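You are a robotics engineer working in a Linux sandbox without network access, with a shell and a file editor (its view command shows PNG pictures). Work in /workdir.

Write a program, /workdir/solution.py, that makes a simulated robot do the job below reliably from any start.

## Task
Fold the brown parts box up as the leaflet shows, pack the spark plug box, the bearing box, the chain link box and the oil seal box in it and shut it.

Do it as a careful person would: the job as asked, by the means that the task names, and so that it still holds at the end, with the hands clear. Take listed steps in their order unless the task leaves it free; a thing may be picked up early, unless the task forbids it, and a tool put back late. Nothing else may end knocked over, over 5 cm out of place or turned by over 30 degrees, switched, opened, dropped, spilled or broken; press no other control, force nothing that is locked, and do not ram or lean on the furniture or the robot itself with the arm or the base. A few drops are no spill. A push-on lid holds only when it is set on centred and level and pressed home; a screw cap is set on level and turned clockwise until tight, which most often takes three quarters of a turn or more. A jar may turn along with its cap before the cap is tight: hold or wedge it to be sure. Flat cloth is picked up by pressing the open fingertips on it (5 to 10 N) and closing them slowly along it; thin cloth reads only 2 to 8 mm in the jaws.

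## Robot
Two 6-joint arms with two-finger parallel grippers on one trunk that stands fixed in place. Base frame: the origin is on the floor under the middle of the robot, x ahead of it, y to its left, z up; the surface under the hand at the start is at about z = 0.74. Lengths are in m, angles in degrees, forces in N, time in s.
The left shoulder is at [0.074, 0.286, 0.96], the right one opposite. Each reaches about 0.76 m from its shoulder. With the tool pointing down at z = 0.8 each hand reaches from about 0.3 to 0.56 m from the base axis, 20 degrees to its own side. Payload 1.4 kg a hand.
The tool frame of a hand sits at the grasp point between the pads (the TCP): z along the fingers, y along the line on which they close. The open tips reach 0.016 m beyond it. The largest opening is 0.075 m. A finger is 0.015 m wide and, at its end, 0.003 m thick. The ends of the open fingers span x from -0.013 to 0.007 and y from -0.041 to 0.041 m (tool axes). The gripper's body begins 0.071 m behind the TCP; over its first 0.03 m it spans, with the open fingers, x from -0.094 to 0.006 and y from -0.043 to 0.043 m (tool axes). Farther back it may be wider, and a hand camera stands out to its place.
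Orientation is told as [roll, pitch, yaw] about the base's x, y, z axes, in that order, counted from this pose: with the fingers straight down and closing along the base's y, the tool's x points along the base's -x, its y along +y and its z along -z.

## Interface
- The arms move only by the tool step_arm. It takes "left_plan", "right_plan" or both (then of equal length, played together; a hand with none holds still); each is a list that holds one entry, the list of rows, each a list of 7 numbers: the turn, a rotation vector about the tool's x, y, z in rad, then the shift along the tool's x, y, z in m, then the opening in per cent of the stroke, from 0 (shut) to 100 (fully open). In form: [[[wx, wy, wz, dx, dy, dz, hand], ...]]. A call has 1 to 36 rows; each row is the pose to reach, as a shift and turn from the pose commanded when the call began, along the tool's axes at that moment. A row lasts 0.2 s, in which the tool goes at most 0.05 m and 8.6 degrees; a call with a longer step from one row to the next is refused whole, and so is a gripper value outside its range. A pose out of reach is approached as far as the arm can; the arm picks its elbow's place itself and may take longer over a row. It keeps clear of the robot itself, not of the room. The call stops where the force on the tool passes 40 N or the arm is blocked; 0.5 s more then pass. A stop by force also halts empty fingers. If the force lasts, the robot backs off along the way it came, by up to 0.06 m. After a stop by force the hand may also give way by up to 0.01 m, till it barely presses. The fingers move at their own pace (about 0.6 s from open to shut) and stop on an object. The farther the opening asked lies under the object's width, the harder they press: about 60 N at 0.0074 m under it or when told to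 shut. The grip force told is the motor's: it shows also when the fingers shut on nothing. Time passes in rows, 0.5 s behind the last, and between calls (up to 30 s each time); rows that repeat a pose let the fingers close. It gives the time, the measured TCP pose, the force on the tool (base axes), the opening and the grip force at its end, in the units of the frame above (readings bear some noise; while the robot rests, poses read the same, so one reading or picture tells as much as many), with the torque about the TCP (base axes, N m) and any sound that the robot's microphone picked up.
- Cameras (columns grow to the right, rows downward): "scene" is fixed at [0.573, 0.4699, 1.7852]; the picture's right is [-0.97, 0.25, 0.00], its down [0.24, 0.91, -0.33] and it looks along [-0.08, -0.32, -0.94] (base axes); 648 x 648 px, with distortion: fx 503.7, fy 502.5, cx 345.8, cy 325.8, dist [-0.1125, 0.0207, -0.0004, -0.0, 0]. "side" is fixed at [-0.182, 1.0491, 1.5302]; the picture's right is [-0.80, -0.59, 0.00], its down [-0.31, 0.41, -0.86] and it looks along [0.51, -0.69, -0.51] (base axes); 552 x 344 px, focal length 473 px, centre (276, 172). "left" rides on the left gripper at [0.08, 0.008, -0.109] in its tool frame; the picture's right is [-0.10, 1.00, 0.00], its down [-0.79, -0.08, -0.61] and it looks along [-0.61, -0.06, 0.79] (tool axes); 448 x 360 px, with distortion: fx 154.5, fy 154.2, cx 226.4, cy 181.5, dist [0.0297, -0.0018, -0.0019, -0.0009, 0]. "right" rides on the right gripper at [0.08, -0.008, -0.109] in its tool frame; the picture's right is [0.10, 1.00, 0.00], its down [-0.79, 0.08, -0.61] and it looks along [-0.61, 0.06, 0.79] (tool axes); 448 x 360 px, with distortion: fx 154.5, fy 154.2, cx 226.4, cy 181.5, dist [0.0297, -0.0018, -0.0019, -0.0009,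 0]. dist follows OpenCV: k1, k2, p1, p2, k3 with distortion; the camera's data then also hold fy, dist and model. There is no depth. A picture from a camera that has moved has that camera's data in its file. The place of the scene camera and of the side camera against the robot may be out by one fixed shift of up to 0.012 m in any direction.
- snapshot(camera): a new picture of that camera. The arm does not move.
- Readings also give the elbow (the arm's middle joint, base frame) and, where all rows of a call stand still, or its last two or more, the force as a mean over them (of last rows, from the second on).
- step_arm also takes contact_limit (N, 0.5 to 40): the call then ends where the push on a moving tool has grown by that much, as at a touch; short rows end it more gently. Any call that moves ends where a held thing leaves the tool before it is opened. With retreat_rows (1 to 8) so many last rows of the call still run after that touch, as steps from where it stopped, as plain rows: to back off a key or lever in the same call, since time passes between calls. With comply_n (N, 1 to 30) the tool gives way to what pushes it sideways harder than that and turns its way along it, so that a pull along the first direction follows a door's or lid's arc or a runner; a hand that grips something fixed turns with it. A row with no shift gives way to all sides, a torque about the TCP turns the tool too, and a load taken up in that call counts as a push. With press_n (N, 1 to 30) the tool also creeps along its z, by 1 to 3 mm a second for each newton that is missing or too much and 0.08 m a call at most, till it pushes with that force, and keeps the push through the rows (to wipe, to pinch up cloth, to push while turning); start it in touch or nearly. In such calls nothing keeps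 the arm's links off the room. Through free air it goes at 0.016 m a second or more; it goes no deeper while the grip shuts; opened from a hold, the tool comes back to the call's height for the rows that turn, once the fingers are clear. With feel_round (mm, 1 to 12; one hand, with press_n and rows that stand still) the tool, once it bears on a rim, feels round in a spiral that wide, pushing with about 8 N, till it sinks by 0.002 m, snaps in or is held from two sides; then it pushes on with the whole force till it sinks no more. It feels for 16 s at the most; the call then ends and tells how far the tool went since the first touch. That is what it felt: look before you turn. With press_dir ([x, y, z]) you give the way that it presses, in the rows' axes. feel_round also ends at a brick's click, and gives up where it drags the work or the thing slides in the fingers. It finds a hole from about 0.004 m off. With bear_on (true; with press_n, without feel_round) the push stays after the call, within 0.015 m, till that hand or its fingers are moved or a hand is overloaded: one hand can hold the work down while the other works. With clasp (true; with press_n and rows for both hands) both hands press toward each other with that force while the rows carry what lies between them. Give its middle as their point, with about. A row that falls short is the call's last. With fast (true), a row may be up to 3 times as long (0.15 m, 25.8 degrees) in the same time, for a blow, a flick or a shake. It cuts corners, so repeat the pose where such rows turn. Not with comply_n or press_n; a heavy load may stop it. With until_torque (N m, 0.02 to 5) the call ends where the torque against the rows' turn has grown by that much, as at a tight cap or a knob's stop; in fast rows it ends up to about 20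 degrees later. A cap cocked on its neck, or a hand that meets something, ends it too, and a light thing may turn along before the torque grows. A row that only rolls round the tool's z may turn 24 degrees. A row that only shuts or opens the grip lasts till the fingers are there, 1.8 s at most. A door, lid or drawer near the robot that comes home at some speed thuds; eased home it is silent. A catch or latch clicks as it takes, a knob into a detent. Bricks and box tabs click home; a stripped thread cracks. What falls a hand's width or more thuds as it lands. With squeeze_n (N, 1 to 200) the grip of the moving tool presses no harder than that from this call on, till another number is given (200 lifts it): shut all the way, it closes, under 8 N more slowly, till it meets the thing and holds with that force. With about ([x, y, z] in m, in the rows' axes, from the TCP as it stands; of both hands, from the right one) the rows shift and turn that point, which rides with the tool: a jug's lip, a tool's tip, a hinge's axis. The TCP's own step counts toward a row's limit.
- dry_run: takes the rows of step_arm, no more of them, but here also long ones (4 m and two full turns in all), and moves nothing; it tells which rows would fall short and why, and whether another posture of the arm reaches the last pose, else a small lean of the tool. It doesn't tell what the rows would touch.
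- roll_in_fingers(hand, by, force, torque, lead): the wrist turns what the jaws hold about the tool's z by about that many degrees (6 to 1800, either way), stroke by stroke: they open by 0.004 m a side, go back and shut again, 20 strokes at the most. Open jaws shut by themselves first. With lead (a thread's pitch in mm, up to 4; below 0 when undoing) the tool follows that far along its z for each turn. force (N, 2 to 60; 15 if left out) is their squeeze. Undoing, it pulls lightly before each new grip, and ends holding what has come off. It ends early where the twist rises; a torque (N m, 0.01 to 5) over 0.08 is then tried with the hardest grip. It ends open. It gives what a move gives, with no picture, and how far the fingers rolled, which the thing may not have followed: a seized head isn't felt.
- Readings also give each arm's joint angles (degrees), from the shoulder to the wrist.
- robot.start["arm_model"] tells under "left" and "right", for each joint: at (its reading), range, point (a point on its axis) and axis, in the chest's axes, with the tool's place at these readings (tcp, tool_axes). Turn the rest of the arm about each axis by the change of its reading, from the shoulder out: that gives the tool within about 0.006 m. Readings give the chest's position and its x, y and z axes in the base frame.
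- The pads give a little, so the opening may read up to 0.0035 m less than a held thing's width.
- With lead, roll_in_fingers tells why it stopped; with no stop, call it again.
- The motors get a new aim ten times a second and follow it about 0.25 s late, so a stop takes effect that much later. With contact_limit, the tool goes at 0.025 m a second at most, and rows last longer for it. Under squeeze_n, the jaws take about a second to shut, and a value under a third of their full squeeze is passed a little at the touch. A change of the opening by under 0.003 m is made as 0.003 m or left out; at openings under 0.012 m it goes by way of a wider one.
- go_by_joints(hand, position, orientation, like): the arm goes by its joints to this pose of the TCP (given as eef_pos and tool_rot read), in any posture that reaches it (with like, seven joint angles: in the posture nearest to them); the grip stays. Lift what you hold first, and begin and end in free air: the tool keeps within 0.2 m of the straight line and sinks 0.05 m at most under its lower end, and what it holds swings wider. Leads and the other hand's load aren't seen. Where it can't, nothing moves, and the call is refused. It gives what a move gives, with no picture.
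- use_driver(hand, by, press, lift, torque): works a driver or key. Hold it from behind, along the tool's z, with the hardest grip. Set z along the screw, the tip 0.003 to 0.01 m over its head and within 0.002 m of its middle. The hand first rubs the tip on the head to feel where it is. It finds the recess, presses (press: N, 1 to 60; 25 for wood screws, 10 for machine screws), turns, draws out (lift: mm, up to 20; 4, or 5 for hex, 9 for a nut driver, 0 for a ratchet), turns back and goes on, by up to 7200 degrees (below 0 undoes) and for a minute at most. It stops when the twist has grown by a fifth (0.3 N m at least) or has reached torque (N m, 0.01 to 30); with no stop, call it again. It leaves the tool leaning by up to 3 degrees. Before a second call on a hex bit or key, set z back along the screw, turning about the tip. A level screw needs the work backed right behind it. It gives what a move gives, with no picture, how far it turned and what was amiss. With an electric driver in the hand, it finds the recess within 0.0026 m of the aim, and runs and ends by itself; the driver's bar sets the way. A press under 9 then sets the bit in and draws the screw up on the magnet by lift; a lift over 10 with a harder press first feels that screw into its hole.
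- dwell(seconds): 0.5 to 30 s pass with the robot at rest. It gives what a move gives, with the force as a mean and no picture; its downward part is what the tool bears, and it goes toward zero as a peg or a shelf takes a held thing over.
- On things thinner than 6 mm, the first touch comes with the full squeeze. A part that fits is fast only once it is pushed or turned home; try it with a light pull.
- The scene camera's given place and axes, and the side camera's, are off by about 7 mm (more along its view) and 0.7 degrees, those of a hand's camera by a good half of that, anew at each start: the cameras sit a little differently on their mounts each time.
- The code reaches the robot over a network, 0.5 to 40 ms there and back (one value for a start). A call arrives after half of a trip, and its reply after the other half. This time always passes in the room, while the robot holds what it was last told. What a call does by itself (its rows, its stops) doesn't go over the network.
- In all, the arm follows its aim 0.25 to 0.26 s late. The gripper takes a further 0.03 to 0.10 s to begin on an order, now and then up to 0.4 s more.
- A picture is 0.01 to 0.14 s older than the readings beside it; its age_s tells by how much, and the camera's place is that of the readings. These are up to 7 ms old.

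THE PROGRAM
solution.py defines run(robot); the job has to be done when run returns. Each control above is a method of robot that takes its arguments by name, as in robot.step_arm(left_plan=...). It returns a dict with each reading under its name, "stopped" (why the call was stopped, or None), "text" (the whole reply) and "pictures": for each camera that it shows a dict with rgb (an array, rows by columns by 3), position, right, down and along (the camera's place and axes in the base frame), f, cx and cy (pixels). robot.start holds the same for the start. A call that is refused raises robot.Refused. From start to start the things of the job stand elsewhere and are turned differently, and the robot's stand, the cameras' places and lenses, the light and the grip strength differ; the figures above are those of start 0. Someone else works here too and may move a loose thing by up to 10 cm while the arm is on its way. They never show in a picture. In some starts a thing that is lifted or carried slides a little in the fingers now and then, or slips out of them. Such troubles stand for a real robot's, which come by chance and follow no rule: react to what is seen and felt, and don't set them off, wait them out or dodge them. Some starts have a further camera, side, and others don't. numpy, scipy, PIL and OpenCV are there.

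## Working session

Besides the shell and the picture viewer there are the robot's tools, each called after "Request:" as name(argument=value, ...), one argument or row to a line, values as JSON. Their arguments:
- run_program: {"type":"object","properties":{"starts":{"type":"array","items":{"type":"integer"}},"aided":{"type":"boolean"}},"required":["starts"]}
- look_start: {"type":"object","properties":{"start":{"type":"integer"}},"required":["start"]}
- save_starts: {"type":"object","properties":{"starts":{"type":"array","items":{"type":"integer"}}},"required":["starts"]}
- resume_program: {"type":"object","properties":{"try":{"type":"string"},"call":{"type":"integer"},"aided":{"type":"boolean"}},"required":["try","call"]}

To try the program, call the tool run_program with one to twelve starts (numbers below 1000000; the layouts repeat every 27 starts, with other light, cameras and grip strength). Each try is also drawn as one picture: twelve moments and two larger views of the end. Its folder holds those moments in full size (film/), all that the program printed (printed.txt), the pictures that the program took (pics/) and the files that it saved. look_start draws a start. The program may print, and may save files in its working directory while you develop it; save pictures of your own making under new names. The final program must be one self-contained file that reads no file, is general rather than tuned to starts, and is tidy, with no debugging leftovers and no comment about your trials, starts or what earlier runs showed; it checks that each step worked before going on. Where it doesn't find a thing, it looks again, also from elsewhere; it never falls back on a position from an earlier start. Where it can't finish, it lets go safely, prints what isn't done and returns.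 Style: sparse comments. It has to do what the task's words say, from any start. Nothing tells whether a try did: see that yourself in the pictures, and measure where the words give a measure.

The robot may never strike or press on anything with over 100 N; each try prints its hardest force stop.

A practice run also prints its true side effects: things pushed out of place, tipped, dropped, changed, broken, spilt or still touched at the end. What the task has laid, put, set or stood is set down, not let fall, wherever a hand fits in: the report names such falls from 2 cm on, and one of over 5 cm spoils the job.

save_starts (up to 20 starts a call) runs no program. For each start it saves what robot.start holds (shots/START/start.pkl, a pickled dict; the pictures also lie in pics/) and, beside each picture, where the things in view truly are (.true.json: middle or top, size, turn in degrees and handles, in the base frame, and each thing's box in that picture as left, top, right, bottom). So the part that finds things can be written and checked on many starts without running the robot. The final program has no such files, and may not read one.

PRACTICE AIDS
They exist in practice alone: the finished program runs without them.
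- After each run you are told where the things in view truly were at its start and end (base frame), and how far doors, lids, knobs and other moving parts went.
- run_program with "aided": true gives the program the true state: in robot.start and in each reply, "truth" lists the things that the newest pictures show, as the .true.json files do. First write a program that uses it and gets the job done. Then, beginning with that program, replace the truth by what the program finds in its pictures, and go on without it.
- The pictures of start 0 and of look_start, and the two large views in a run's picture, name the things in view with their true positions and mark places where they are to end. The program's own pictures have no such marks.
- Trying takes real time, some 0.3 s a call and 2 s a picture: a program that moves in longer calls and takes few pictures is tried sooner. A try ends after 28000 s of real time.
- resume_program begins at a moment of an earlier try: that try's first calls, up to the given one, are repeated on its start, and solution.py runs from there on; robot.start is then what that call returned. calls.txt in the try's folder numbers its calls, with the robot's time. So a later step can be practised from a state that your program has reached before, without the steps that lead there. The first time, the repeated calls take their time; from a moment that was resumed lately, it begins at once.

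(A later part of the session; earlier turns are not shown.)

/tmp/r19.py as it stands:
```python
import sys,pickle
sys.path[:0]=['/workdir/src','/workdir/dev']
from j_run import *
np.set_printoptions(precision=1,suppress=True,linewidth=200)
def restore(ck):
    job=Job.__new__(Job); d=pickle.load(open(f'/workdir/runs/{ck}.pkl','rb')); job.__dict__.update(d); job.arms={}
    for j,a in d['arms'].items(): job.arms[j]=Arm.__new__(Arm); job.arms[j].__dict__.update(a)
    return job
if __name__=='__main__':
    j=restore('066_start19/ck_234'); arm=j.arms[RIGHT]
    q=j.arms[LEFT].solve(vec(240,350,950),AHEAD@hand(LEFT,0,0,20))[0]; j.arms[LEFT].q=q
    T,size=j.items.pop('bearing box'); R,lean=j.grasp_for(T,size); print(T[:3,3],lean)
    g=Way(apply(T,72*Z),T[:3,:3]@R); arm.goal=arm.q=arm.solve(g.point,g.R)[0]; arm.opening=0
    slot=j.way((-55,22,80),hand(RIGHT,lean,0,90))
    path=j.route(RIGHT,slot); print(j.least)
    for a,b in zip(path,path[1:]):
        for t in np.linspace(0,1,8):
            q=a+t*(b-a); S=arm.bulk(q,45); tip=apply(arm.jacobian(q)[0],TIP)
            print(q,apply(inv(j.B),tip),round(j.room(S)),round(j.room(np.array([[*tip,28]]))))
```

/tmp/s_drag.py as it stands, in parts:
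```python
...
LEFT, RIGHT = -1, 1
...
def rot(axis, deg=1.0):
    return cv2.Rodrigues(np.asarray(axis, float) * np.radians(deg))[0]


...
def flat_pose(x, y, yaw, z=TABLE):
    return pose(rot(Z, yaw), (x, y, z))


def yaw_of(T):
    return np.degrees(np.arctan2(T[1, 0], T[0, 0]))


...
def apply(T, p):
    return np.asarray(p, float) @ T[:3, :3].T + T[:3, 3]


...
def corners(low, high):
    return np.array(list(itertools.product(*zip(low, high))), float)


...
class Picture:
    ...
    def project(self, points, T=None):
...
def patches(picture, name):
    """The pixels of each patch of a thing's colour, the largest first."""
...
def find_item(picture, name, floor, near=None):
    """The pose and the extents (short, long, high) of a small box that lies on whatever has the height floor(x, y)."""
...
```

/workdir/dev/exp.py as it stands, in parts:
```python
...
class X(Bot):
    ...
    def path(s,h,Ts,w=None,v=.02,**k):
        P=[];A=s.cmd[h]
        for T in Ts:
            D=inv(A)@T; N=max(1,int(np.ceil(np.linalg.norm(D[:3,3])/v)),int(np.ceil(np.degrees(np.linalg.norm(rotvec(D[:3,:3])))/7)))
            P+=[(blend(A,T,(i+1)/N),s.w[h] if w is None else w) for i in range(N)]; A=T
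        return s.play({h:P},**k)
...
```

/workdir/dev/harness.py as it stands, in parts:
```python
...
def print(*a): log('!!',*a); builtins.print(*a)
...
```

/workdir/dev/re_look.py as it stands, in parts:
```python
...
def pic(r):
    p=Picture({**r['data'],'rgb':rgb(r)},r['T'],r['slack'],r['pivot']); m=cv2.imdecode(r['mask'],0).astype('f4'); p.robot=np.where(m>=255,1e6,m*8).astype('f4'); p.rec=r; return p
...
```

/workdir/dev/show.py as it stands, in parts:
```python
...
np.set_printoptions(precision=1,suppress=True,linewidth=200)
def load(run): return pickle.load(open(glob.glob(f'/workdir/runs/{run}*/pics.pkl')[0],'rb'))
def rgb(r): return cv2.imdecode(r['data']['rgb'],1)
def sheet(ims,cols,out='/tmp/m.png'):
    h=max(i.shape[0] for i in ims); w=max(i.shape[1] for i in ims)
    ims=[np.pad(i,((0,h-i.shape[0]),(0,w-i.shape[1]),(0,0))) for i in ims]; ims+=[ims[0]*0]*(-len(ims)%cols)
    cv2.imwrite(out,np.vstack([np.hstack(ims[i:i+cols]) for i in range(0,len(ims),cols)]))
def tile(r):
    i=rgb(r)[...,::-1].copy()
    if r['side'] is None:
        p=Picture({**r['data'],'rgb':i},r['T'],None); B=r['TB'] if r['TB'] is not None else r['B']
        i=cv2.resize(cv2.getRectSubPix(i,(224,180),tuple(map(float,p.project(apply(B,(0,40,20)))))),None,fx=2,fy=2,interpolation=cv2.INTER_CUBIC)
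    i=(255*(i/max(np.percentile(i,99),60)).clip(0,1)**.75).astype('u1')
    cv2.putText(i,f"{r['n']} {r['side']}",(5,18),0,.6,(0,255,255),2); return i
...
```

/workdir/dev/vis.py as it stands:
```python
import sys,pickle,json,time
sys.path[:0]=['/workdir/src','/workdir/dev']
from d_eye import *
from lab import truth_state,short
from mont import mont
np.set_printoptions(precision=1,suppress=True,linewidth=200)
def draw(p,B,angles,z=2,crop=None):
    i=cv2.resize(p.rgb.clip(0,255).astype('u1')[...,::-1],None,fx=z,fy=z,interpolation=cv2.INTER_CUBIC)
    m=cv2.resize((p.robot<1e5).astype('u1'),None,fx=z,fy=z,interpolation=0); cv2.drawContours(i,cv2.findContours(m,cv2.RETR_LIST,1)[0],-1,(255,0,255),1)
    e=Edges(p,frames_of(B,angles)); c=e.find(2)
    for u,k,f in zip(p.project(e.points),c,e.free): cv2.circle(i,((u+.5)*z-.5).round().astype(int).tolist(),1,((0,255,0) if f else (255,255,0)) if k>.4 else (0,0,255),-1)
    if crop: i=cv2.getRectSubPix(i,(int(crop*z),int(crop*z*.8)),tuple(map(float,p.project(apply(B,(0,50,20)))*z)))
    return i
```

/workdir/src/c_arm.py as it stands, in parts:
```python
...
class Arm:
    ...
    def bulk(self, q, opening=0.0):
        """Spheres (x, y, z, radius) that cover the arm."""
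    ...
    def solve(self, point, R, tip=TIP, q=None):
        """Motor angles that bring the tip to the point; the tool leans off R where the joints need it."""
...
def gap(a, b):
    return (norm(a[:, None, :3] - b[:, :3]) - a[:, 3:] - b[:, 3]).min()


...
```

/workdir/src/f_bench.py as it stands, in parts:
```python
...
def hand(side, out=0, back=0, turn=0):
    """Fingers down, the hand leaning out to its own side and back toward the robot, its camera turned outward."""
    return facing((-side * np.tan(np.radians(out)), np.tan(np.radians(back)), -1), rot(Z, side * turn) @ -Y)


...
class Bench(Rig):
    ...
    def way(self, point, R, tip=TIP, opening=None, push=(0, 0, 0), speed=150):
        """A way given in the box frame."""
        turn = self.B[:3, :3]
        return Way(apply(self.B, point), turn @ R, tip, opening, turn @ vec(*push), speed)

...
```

```bash
cd /workdir && cat > /tmp/c3.py <<'E'
import sys; sys.path[:0]=['/tmp']
from r19 import *
np.set_printoptions(precision=0,suppress=True,linewidth=220)
j=restore('067_start2/ck_172'); s=RIGHT; R=hand(s,16,3,90)
P=[((55,-195,80),hand(s,16,16,90)),((55,-195,20),hand(s,16,16,90)),((55,-76,92),R),((55,-45,45),R),((55,-68,10),R),((55,-68,10),rot(X,-17)@R),((55,-68,70),R),((96,0,15),hand(s,0,-3)),((96,-36,70),rot(X,60)@hand(s,0,-3))]
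for yaw in (-90,-75,-105):
  print('yaw',yaw)
  for x in (400,430,460,490):
    row=[]
    for y in (-200,-130,-60,0,60,130,200):
        j.B=flat_pose(x,y,yaw); w=j.way((-39,22,3),hand(LEFT,23,3,30)); ql,m,el=j.arms[LEFT].solve(w.point,w.R); E=[];G=[]; q=None
        for p,Rr in P:
            w=j.way(p,Rr); q,m,e=j.arms[s].solve(w.point,w.R,q=q); E.append(e+5*m); G.append(gap(j.arms[LEFT].bulk(ql),j.arms[s].bulk(q,30)))
        row.append(f'{max(E[:2]):3.0f}{max(E[2:7]):3.0f}{max(E[7:]):3.0f} L{el:2.0f} g{min(G[:7]):3.0f} |')
    print(x,*row)
E
python /tmp/c3.py; for s in 2 5 6 7 10; do grep -h "place\|drag\|calib " runs/067_start$s/log.txt | cut -c1-120 | head -14; echo; done
```

```text
yaw -90
400  19  0 13 L 3 g 28 |   9  0  8 L 0 g 27 |   0  0  0 L 0 g 27 |   0  0  0 L 0 g 27 |   0  0  0 L 0 g 27 |   0  0  0 L 0 g 27 |   0  1  8 L 0 g 19 |
430  12  0  6 L 8 g 31 |   5  0  2 L 0 g 27 |   0  0  0 L 0 g 27 |   0  0  0 L 0 g 27 |   0  0  0 L 0 g 27 |   0  0  3 L 0 g 27 |   0  5 13 L 0 g 21 |
460   6  0  0 L13 g 33 |   0  0  0 L 3 g 28 |   0  0  0 L 0 g 27 |   0  0  0 L 0 g 27 |   0  0  0 L 0 g 27 |   0  0  8 L 0 g 27 |   0  9 18 L 0 g 24 |
490   0  0  0 L18 g 36 |   0  0  0 L 8 g 29 |   0  0  0 L 1 g 27 |   0  0  0 L 0 g 27 |   0  0  5 L 0 g 27 |   0  7 14 L 0 g 20 |   0 14 23 L 0 g 25 |
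yaw -75
400  12  0  5 L 0 g 27 |  12  0  5 L 0 g 27 |   4  0  0 L 0 g 27 |   0  0  0 L 0 g 27 |   0  0  0 L 0 g 27 |   0  0  4 L 0 g 27 |   0  7 15 L 0 g 19 |
430   6  0  0 L 1 g 28 |   6  0  0 L 0 g 27 |   0  0  0 L 0 g 27 |   0  0  0 L 0 g 27 |   0  0  0 L 0 g 27 |   0  0  9 L 0 g 27 |   0  8 20 L 0 g 34 |
460   0  0  0 L 6 g 32 |   0  0  0 L 0 g 27 |   0  0  0 L 0 g 27 |   0  0  0 L 0 g 27 |   0  0  6 L 0 g 27 |   0  2 15 L 0 g 31 |   0 13 25 L 0 g 47 |
490   0  0  0 L11 g 37 |   0  0  0 L 2 g 28 |   0  0  1 L 0 g 27 |   0  0  6 L 0 g 27 |   0  0 12 L 0 g 27 |   0  8 20 L 0 g 36 |   0 18 30 L 0 g 56 |
yaw -105
400  10  0 13 L10 g 28 |   0  0  3 L 0 g 27 |   0  0  0 L 0 g 27 |   0  0  0 L 0 g 27 |   0  0  0 L 0 g 26 |   0  0  0 L 0 g -2 |   0  0  2 L 0 g-53 |
430   6  0  7 L15 g 28 |   0  0  0 L 5 g 26 |   0  0  0 L 0 g 27 |   0  0  0 L 0 g 27 |   0  0  0 L 0 g 27 |   0  0  0 L 0 g -5 |   0  3  7 L 0 g-51 |
460   2  0  1 L20 g 29 |   0  0  0 L10 g 26 |   0  0  0 L 2 g 26 |   0  0  0 L 0 g 27 |   0  0  0 L 0 g 24 |   0  0  1 L 0 g-10 |   0  7 12 L 0 g-46 |
490   0  0  0 L25 g 29 |   0  0  0 L16 g 24 |   0  0  0 L 8 g 24 |   0  0  0 L 3 g 25 |   0  0  0 L 0 g 23 |   0  1  7 L 0 g-16 |   0 11 17 L 0 g-52 |
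  calib [ 0.6 -1.8  2.  -1.6  1.  -1.2] [ 3. -2. -1.] [ 0.1 -0.4  0.5  0.6  1.6  2.4] [ 3. -0. -3.] box(524,150,30) err(
   place [ 475.  124. -100.] 3.6s
 35 drag box(472,177,6) err(3,-1,0.0) m 45 30 50 [-2  1  1] [-1 -2  0]
   place [ 475.  124. -100.] 3.2s
 51 drag box(413,152,-20) err(3,-0,-0.5) m 47 34 41 [-1  1  1] [-1 -3  0]
   place [ 475.  124. -100.] 2.3s
 67 drag box(382,138,-57) err(2,1,-0.1) m 39 32 34 [-1  0  1] [-1  0  0]
   place [ 475.  124. -100.] 2.1s
 84 drag box(459,124,-88) err(2,2,-0.6) m 40 29 31 [-1  2 -1] [-1 -1  0]
  calib [ 1.1 -0.7  0.1 -1.1  0.6 -0.7] [-1.  5. -2.] [0.3 0.1 0.  0.3 1.7 2.5] [ 1. -4. -0.] box(458,123,-88) err(3,1,-
   place [ 475.  108. -100.] 2.0s

  calib [ 0.1 -1.3  1.8 -4.  -1.5 -3.6] [-3.  4.  4.] [-1.2  0.2  1.2  0.2 -1.9  0.6] [ 3. -4.  3.] box(440,220,-100) er
   place [460. 212. -90.] 2.8s
 30 drag box(455,212,-94) err(1,4,-0.6) m 48 28 29 [ 0 -2  0] [ 0 -3  0]
  calib [ 0.7 -0.9  0.5 -3.1 -1.7 -3.3] [-5.  7.  0.] [-1.   1.  -0.4  0.8 -1.8  1. ] [ 4. -7.  3.] box(456,210,-94) err
   place [460. 172. -80.] 2.7s

  calib [ 0.4 -0.8  0.5  3.7  2.1 -1. ] [ 6.  3. -4.] [ 1.2 -0.2 -0.1 -0.7  0.1 -0.4] [-2. -6. -3.] box(472,177,-90) err
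   place [460.  92. -90.] 1.9s
 32 drag box(466,111,-89) err(-4,-9,0.3) m 44 26 29 [-1 -3 -1] [-1 -2  0]
  calib [ 0.9 -0.1  0.2  3.3  2.6 -0.2] [ 3.  6. -1.] [ 1.5 -0.2  0.4 -1.2  0.1 -0.7] [-3. -7. -1.] box(465,112,-88) err
   place [460. 100. -90.] 2.1s

  calib [ 1.3 -1.8  1.2 -2.3  2.7  0.7] [-1. -2. -3.] [-0.6 -0.4  0.4 -0.1 -0.   2.1] [-1. -4. -2.] box(461,229,-99) err
   place [460. 140. -90.] 2.7s
 32 drag box(468,160,-90) err(4,4,-0.3) m 50 29 29 [-2 -1  0] [ 0 -1  0]
   place [460. 140. -90.] 2.4s
 43 drag box(466,149,-90) err(5,4,0.0) m 45 27 26 [ 0 -2 -1] [0 1 0]
  calib [ 1.5 -0.4 -1.2 -1.1  2.9  0.8] [-3.  2. -5.] [-0.2  0.   0.5 -0.9  0.4  2.8] [ 2. -3.  2.] box(468,152,-90) err
   place [460. 132. -90.] 2.3s

  calib [ 0.3 -1.4  0.8  2.4  1.1  1.6] [ 3.  1. -4.] [ 0.1 -0.2  1.1  0.8  0.6 -0.1] [-1.  1.  2.] box(430,143,-123) er
   place [ 475.  116. -100.] 2.4s
 32 drag box(478,120,-104) err(1,-7,-0.1) m 50 25 24 [-3  1  0] [ 0 -3  1]
  calib [0.1 0.1 0.4 1.3 0.9 1.5] [1. 2. 3.] [0.3 0.1 0.7 0.4 0.3 0.5] [-1. -3.  2.] box(479,121,-104) err(-0,-6,0.2) it
```

```bash
cd /workdir && cat > /tmp/c4.py <<'E'
import sys; sys.path[:0]=['/tmp']
from r19 import *
np.set_printoptions(precision=0,suppress=True,linewidth=220)
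j=restore('067_start2/ck_172'); s=RIGHT; R=hand(s,16,3,90); a=j.arms[s]; print(a.low,a.high); print(a.axes.round(2),a.points)
for pl in ((467,136,-88),(464,35,-95),(430,-100,-90)):
  j.B=flat_pose(*pl); q=None; print(pl)
  for k,z in [(0,60),(0,10),(-8,10),(-13,10),(-17,10),(0,10),(8,10),(-20,10),(0,10),(0,95)]:
    w=j.way((55,-68.5,z),rot(X,k)@R); q,m,e=a.solve(w.point,w.R,q=q); print(k,z,q,round(m),round(e))
E
python /tmp/c4.py
```

```text
[-144.  -84.    6.  -84.    6. -114.] [169. 114. 160.  84. 174. 114.]
[[ 0.  0.  1.]
 [-0.  1.  0.]
 [-0.  1.  0.]
 [-0.  1.  0.]
 [-1. -0. -0.]
 [ 0.  0. -1.]] [[  60. -300.  919.]
 [  79. -294.  960.]
 [ 138. -277. 1217.]
 [ 380. -207. 1194.]
 [ 418. -196. 1120.]
 [ 380. -207. 1085.]]
(467, 136, -88)
0 60 [ 49.  55.  61.  50.  80. -45.] 0 0
0 10 [ 49.  59.  65.  42.  80. -45.] 0 0
-8 10 [ 46.  66.  50.  55.  74. -46.] 0 0
-13 10 [ 45.  74.  36.  66.  70. -47.] 0 0
-17 10 [ 44.  84.  16.  78.  67. -48.] 0 1
0 10 [ 49.  59.  65.  42.  80. -45.] 0 0
8 10 [ 51.  53.  77.  30.  86. -45.] 0 0
-20 10 [ 44.  85.  14.  79.  65. -48.] 0 3
0 10 [ 49.  84.  14.  79.  79. -45.] 0 11
0 95 [ 49.  53.  56.  57.  80. -45.] 0 0
(464, 35, -95)
0 60 [ 42.  38.  91.  37.  80. -45.] 0 0
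0 10 [ 42.  43.  94.  28.  80. -45.] 0 0
-8 10 [ 39.  48.  85.  38.  73. -46.] 0 0
-13 10 [ 38.  52.  79.  45.  70. -48.] 0 0
-17 10 [ 37.  55.  73.  51.  67. -49.] 0 0
0 10 [ 42.  43.  94.  28.  80. -45.] 0 0
8 10 [ 44.  40. 103.  18.  86. -44.] 0 0
-20 10 [ 36.  58.  68.  55.  65. -49.] 0 0
0 10 [ 42.  43.  94.  28.  80. -45.] 0 0
0 95 [ 42.  35.  88.  43.  80. -45.] 0 0
(430, -100, -90)
0 60 [ 26.  19. 121.  30.  75. -66.] 0 0
0 10 [ 26.  27. 124.  19.  75. -66.] 0 0
-8 10 [ 24.  32. 115.  31.  72. -67.] 0 0
-13 10 [ 23.  36. 109.  38.  70. -68.] 0 0
-17 10 [ 22.  39. 104.  44.  68. -69.] 0 0
0 10 [ 26.  27. 124.  19.  75. -66.] 0 0
8 10 [ 28.  23. 133.   7.  79. -64.] 0 0
-20 10 [ 22.  42. 100.  48.  67. -70.] 0 0
0 10 [ 26.  27. 124.  19.  75. -66.] 0 0
0 95 [ 26.  15. 117.  38.  75. -66.] 0 0
```

```bash
cd /workdir && cat /tmp/t10.py; for s in 1 3 8 11 12; do echo "== $s"; awk '/PRESS THE FRONT/{c++} c>=1' runs/067_start$s/log.txt | grep -v "stay\|^  File\|^    \|Trace\|_pickle" | cut -c1-170; done
```

```text
import sys; sys.path.insert(0,'/workdir/dev')
from vis import *
from j_run import *
L=pickle.load(open('/workdir/dev/layouts.pkl','rb'))
UP={('side',s):90 for s in BOTH}; UP.update({(k,s):90 for s in BOTH for k in('front ear','back ear')},front=90,top=90,inner=90)
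for s in map(int,sys.argv[1:]):
    class Rb: start=pickle.load(open(f'/workdir/shots/{s}/start.pkl','rb'))
    b=Job.__new__(Job); Rig.__init__(b,Rb); l=L[s]; b.B=l['B']; b.angles={}; b.board,b.leaflet,b.rag,b.edge=l['board'],l['leaflet'],l['rag'],l['edge']
    b.items={n:r for n,r in l['items'].items() if r}; t=time.time(); o=[]
    for t_ in l['truth']:
        if t_['name']=='order board': b.board=flat_pose(*1000*vec(*t_['centre'][:2]),t_['yaw'])
    def ph(P,A,m,tag,tr=0):
        b.angles=A; p=b.better_place(P,m)
        if p is None: o.append(f'{tag} stay'); p=(*b.B[:2,3],yaw_of(b.B))
        else:
            o.append(f'{tag}({p[0]:.0f},{p[1]:.0f},{p[2]:.0f})'); T=b.track_to(p); c=b.crowding(T[1:],b.card_spheres(0)).max()
            if c>0: o.append(f'LACK{c:.0f}')
        o.append(f's{b.strain(p,P,{}):.0f}'); b.B=flat_pose(*p)
    ph(FRONT_WORK,{},8,'front'); ph(BACK_WORK,UP,8,'back'); b.items={}; ph(LID_WORK,{**UP,'back':13},8,'lid'); ph(SHUT_WORK,{**UP,'back':13,'flap':64,('wing',1):90,('wing',-1):90},2,'shut')
    print(s,*o,round(time.time()-t),flush=True)
== 1
149 t=275 cpu=32 PRESS THE FRONT WALL HOME
 156 <seated> inner=85 Rbe=-38 top=94 Lbe=-36 r[ 28. -64. 100.]F[-1.  2. -1.]
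156 t=286 cpu=33 FOLD THE LEFT BACK EAR
   place [385.  12. -90.] 1.0s
 165 shift box(385,10,-90) err(6,3,-0.8) Lbe=-38 Rbe=-39/-38 m 127 31 [-2 -1  0]
 176 fold_ear box(385,11,-90) err(6,2,-0.8) Lbe=93/91 Rbe=-39 m 62 43 [ 2 -1 -2]
176 t=317 cpu=37 FOLD THE RIGHT BACK EAR
 187 fold_ear box(386,12,-90) err(4,3,-0.9) Lbe=91/91 Rbe=90/90 m 73 39 [1 1 1]
187 t=337 cpu=38 RAISE THE BACK WALL
 199 tip_over box(390,11,-89) err(6,3,-0.0) back=17/16 Lbe=91/90 Rbe=90/90 m 116 24 [-3  0 -3]
 207 raise_back box(393,12,-88) err(5,3,-0.7) back=93/90 lid=5/9 Lbe=91/90 Rbe=90 Rw=0/4 m 84 33 [ 0 -1  2]
 211 raise_back box(394,11,-88) err(6,3,-1.2) back=37 Lbe=91/90 Rbe=90/90 m 82 -2 [-1  1  2]
211 t=381 cpu=43 PACK THE BEARING BOX
!! pack the bearing box: the bearing box isn't where it was
 221 inspect box(393,11,-88) err(6,2,-0.6) back=37/37 Lbe=91/90 Rbe=90/90 m 136
 227 inspect box(393,11,-88) err(6,2,-0.6) back=37/37 Lbe=90/90 Rbe=89/90 m 137 91 72 [ 1 -2 -1] [-1  2  1]
227 t=407 cpu=45 PACK THE BEARING BOX
   item bearing box [-62.  12.   3.] -87 true [-57.  19.   4.] 0
239 t=427 cpu=47 PACK THE SPARK PLUG BOX

== 3
194 t=341 cpu=43 PRESS THE FRONT WALL HOME
 201 <seated> Lbe=-38 top=94 inner=85 Rbe=-36 r[ 25. -60. 100.]F[-1.  1. -4.]
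201 t=351 cpu=43 FOLD THE LEFT BACK EAR
   place [385.  36. -90.] 1.0s
 210 shift box(383,35,-91) err(1,-1,-0.6) Lbe=-39 Rbe=-36/-36 m 104 45 [-1 -1  0]
 221 fold_ear box(382,33,-90) err(3,-2,-0.3) Lbe=90/91 Rbe=-36 m 49 53 [ 1  0 -1]
221 t=382 cpu=47 FOLD THE RIGHT BACK EAR
 232 fold_ear box(382,35,-91) err(1,-2,-0.7) Lbe=90/91 Rbe=90/92 m 57 47 [4 0 2]
232 t=402 cpu=49 RAISE THE BACK WALL
 244 tip_over box(382,30,-91) err(1,-0,-0.6) back=18/18 Lbe=90/90 Rbe=91/91 m 115 36 [-1 -3 -2]
 252 raise_back box(380,30,-90) err(1,-2,-0.3) back=90/90 lid=7/8 Lbe=90/90 Rbe=91 Rw=0/3 m 77 49 [ 1 -3  2]
 256 raise_back box(381,30,-91) err(1,-1,-0.8) back=36/36 Lbe=90/90 Rbe=91/91 m 81 -1 [ 2 -1 -1]
256 t=444 cpu=53 PACK THE BEARING BOX
   item bearing box [-56.  14.   3.] -90 true [-49.  24.   4.] -3
269 t=466 cpu=55 PACK THE SPARK PLUG BOX

== 8
214 t=338 cpu=51 PRESS THE FRONT WALL HOME
 221 <seated> inner=86 Lbe=-36 Rbe=-38 top=94 r[ 26. -65. 102.]F[-4.  5. -2.]
221 t=349 cpu=51 FOLD THE LEFT BACK EAR
   place [385.  20. -90.] 1.0s
 230 shift box(387,21,-90) err(-3,-5,-0.3) Lbe=-38 Rbe=-38/-38 m 110 43 [-1  2  0]
 241 fold_ear box(387,20,-90) err(-2,-5,-0.1) Lbe=90/92 Rbe=-39 m 64 39 [2 2 0]
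241 t=379 cpu=55 FOLD THE RIGHT BACK EAR
 252 fold_ear box(387,22,-90) err(-4,-5,-0.5) Lbe=90/92 Rbe=90/88 m 74 40 [1 2 1]
252 t=399 cpu=57 RAISE THE BACK WALL
 264 tip_over box(385,21,-90) err(-2,-3,-0.1) back=18/18 Lbe=90/91 Rbe=90/88 m 102 31 [-1  4  0]
 272 raise_back box(385,23,-89) err(-4,-5,-0.2) back=90/90 lid=8/8 Lbe=90/91 Rbe=90 Rw=0/4 m 81 58 [ 2 -2  6]
 276 raise_back box(386,23,-90) err(-4,-4,-0.9) back=36 Lbe=90/91 Rbe=90/88 m 83 3 [ 1 -1  0]
276 t=441 cpu=61 PACK THE BEARING BOX
   # 282 ['stopped in row 3 (right hand): the held thing left the tool; the commanded pose is now the measured one'] [array([-0.,  1., -1.]), array([-4., -1., -2.])]
!! pack the bearing box: the arm stopped: stopped in row 3 (right hand): the held thing left the tool; the commanded pose is now the measured one
   # 284 ['stopped in row 8 (right hand): the force on the tool passed its limit at 45 N (the readings are from after the stop); the commanded pose is now the measured on
 289 inspect box(386,22,-89) err(-3,-4,-0.5) back=36/36 Lbe=90/91 Rbe=90/88 m 119
 295 inspect box(386,22,-89) err(-3,-4,-0.3) back=36/36 Lbe=90/91 Rbe=89/88 m 115 70 92 [0 1 0] [-1  3  0]
295 t=476 cpu=64 PACK THE BEARING BOX

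== 11
221 t=340 cpu=48 PRESS THE FRONT WALL HOME
 228 <seated> Lbe=-38 top=95 Rbe=-38 inner=84 r[ 24. -59. 104.]F[-0. -1. -1.]
228 t=351 cpu=48 FOLD THE LEFT BACK EAR
   place [385.  -4. -90.] 0.9s
 237 shift box(385,-6,-90) err(3,-11,-0.3) Lbe=-39 Rbe=-38/-38 m 136 30 [0 1 0]
 248 fold_ear box(386,-4,-90) err(2,-11,-0.4) Lbe=89/90 Rbe=-39 m 83 43 [ 0 -2  0]
248 t=382 cpu=52 FOLD THE RIGHT BACK EAR
 259 fold_ear box(386,-4,-90) err(2,-11,-0.5) Lbe=88/90 Rbe=89/89 m 85 34 [1 2 0]
259 t=401 cpu=53 RAISE THE BACK WALL
 271 tip_over box(383,-7,-90) err(3,-10,0.3) back=19/18 Lbe=88/89 Rbe=89/88 m 115 24 [-1  2 -1]
 279 raise_back box(385,-5,-89) err(2,-11,-0.8) back=90/90 lid=7/8 Lbe=89/90 Rbe=89 Rw=0/4 m 90 31 [ 0 -1  1]
 283 raise_back box(386,-5,-89) err(2,-10,-1.3) back=37 Lbe=89/90 Rbe=89/89 m 78 7 [ 0 -2 -2]
283 t=444 cpu=58 PACK THE BEARING BOX
   item bearing box [-60.  20.   3.] -87 true [-52.  23.   4.] 0
296 t=467 cpu=59 PACK THE SPARK PLUG BOX

== 12
170 t=292 cpu=35 PRESS THE FRONT WALL HOME
 177 <seated> inner=84 Lbe=-36 Rbe=-38 top=95 r[ 27. -65. 105.]F[-8.  7. -1.]
177 t=303 cpu=36 FOLD THE LEFT BACK EAR
   place [385.  12. -90.] 1.0s
 186 shift box(388,14,-91) err(-0,-2,0.5) Lbe=-38 Rbe=-38/-38 m 99 61 [-1  1  1]
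 197 fold_ear box(388,15,-91) err(-1,-2,0.4) Lbe=87/90 Rbe=-38 m 68 42 [2 0 0]
197 t=335 cpu=40 FOLD THE RIGHT BACK EAR
 208 fold_ear box(388,15,-91) err(-1,-2,0.4) Lbe=88/90 Rbe=89/89 m 77 42 [1 1 0]
208 t=354 cpu=42 RAISE THE BACK WALL
 220 tip_over box(389,17,-91) err(-1,-2,0.9) back=17/17 Lbe=89/89 Rbe=89/88 m 110 40 [0 3 1]
 228 raise_back box(390,18,-90) err(-1,-2,0.7) back=89/89 lid=8/8 Lbe=89/90 Rbe=89 Rw=0/4 m 69 66 [ 1 -3  6]
 232 raise_back box(390,19,-91) err(-2,-2,0.3) back=37 Lbe=89/90 Rbe=89/89 m 81 13 [1 0 1]
232 t=398 cpu=46 PACK THE BEARING BOX
!! pack the bearing box: the bearing box isn't in the fingers
 246 inspect box(390,18,-90) err(-1,-2,0.5) back=37/36 Lbe=89/90 Rbe=89/89 m 111
 252 inspect box(390,18,-90) err(-1,-2,0.5) back=36/36 Lbe=90/90 Rbe=90/89 m 112 76 74 [ 0 -2 -1] [-2  1  3]
252 t=432 cpu=49 PACK THE BEARING BOX
```

```bash
cd /workdir && cat > /tmp/v1.py <<'E'
import sys; sys.path[:0]=['/workdir/dev','/workdir/src']
from re_look import *
ims=[]
for run,a,b in [('067_start1_',211,240),('067_start8',276,295),('067_start12',232,252)]:
    for r in load(run.rstrip('_')+('/../'+run.rstrip('_') if run.endswith('_') else '')):
        if a<r['n']<=b and r['side']==1 and 'fitB' not in r:
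            p=pic(r); t=r['titems']['bearing box']; i=tile(r)
            it=find_item(p,'bearing box',lambda x,y:t[2,3],t[:3,3]); print(run,r['n'],t[:3,3],round(yaw_of(t)),it and (it[0][:3,3],round(yaw_of(it[0])),it[1]),r['pivot'])
            if it:
                for q in p.project(apply(it[0],corners((-it[1][0]/2,-it[1][1]/2,0),(it[1][0]/2,it[1][1]/2,it[1][2])))): cv2.circle(i,tuple(int(v) for v in q),2,(0,0,255),-1)
            ims.append(i)
sheet(ims,4)
E
python /tmp/v1.py; sed -n 276,286p runs/067_start8/calls.txt
```

```text
067_start8 279 [ 356. -223.  749.] -141 (array([ 349.8, -224.1,  749. ]), 130, array([46., 46., 18.])) [ 347.8 -221.2  814.4]
067_start12 235 [ 380. -176.  749.] 156 (array([ 374.2, -159.3,  749. ]), 148, array([46., 46., 18.])) [ 378.7 -176.5  814. ]
067_start12 237 [ 380. -176.  749.] 156 (array([ 366.8, -170.7,  749. ]), 151, array([46., 46., 18.])) [ 372.1 -159.5  813.4]
276 441.2 s snapshot
277 444.6 s step_arm
278 448.4 s step_arm
279 448.4 s snapshot
280 450.2 s step_arm
281 453.7 s step_arm
282 455.9 s step_arm
283 457.0 s step_arm
284 460.0 s step_arm
285 460.7 s step_arm
286 462.9 s step_arm
```

View /tmp/m.png

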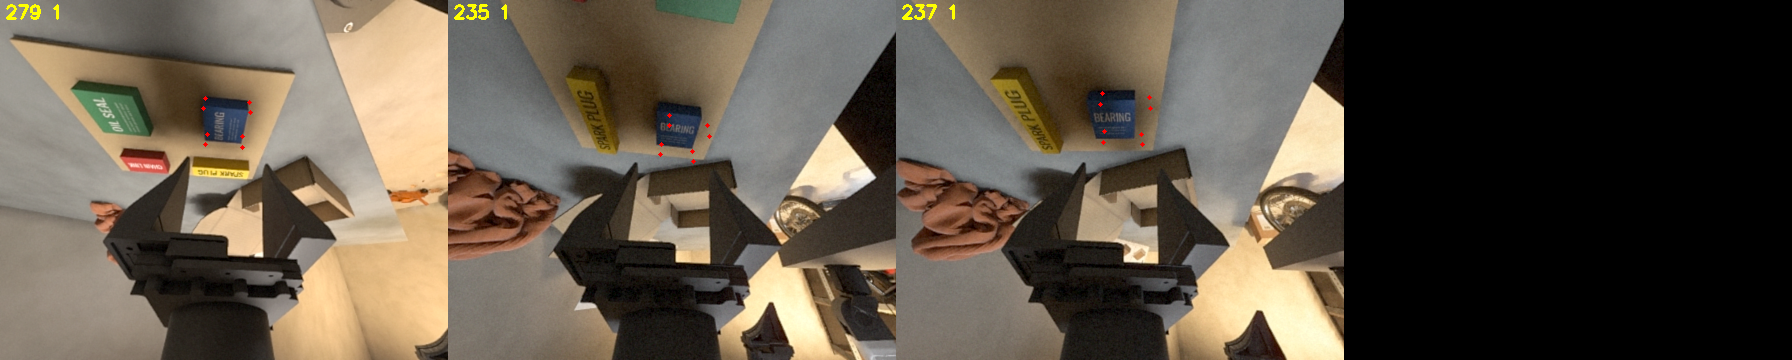

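```bash
cd /workdir && sed -i "s|glob.glob(f'/workdir/runs/{run}\*/pics.pkl')\[0\]|sorted(glob.glob(f'/workdir/runs/{run}*/pics.pkl'),key=len)[0]|" dev/show.py && cat > /tmp/v1.py <<'E'
import sys; sys.path[:0]=['/workdir/dev','/workdir/src']
from re_look import *
ims=[]
for run,a,b in [('067_start1',211,240),('067_start3',256,269),('067_start12',232,252)]:
    for r in load(run):
        if a<r['n']<=b and r['side']==1 and 'fitB' not in r:
            p=pic(r); t=r['titems']['bearing box']; i=tile(r)
            for c in patches(p,'bearing box'): i[c[:,1],c[:,0]]=(255,255,255)
            it=find_item(p,'bearing box',lambda x,y:t[2,3],t[:3,3]); print(run,r['n'],t[:3,3],round(yaw_of(t)),it and (it[0][:3,3],round(yaw_of(it[0])),it[1]),r['pivot'])
            if it:
                for q in p.project(apply(it[0],corners((-it[1][0]/2,-it[1][1]/2,0),(it[1][0]/2,it[1][1]/2,it[1][2])))): cv2.circle(i,tuple(int(v) for v in q),2,(0,0,255),-1)
            ims.append(i)
sheet(ims,4)
E
python /tmp/v1.py
```

```text
067_start1 214 [ 480. -334.  749.] -31 None [ 479.4 -341.9  814.4]
067_start1 229 [ 480. -334.  749.] -31 (array([ 480.2, -343.9,  749. ]), 59, array([46., 46., 18.])) [ 479.2 -342.9  813. ]
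067_start1 239 [406.  75. 743.] 93 (array([402.1,  74.5, 743. ]), 5, array([46., 46., 18.])) [410.6  69.1 830.2]
067_start3 259 [ 320. -139.  749.] 172 (array([ 322. , -138.1,  749. ]), 85, array([46., 46., 18.])) [ 315.1 -140.7  813.6]
067_start3 269 [406.  81. 743.] -93 (array([394.7,  85.8, 743. ]), 0, array([46., 46., 18.])) [400.7  85.  827.1]
067_start12 235 [ 380. -176.  749.] 156 (array([ 374.2, -159.3,  749. ]), 148, array([46., 46., 18.])) [ 378.7 -176.5  814. ]
067_start12 237 [ 380. -176.  749.] 156 (array([ 366.8, -170.7,  749. ]), 151, array([46., 46., 18.])) [ 372.1 -159.5  813.4]
```

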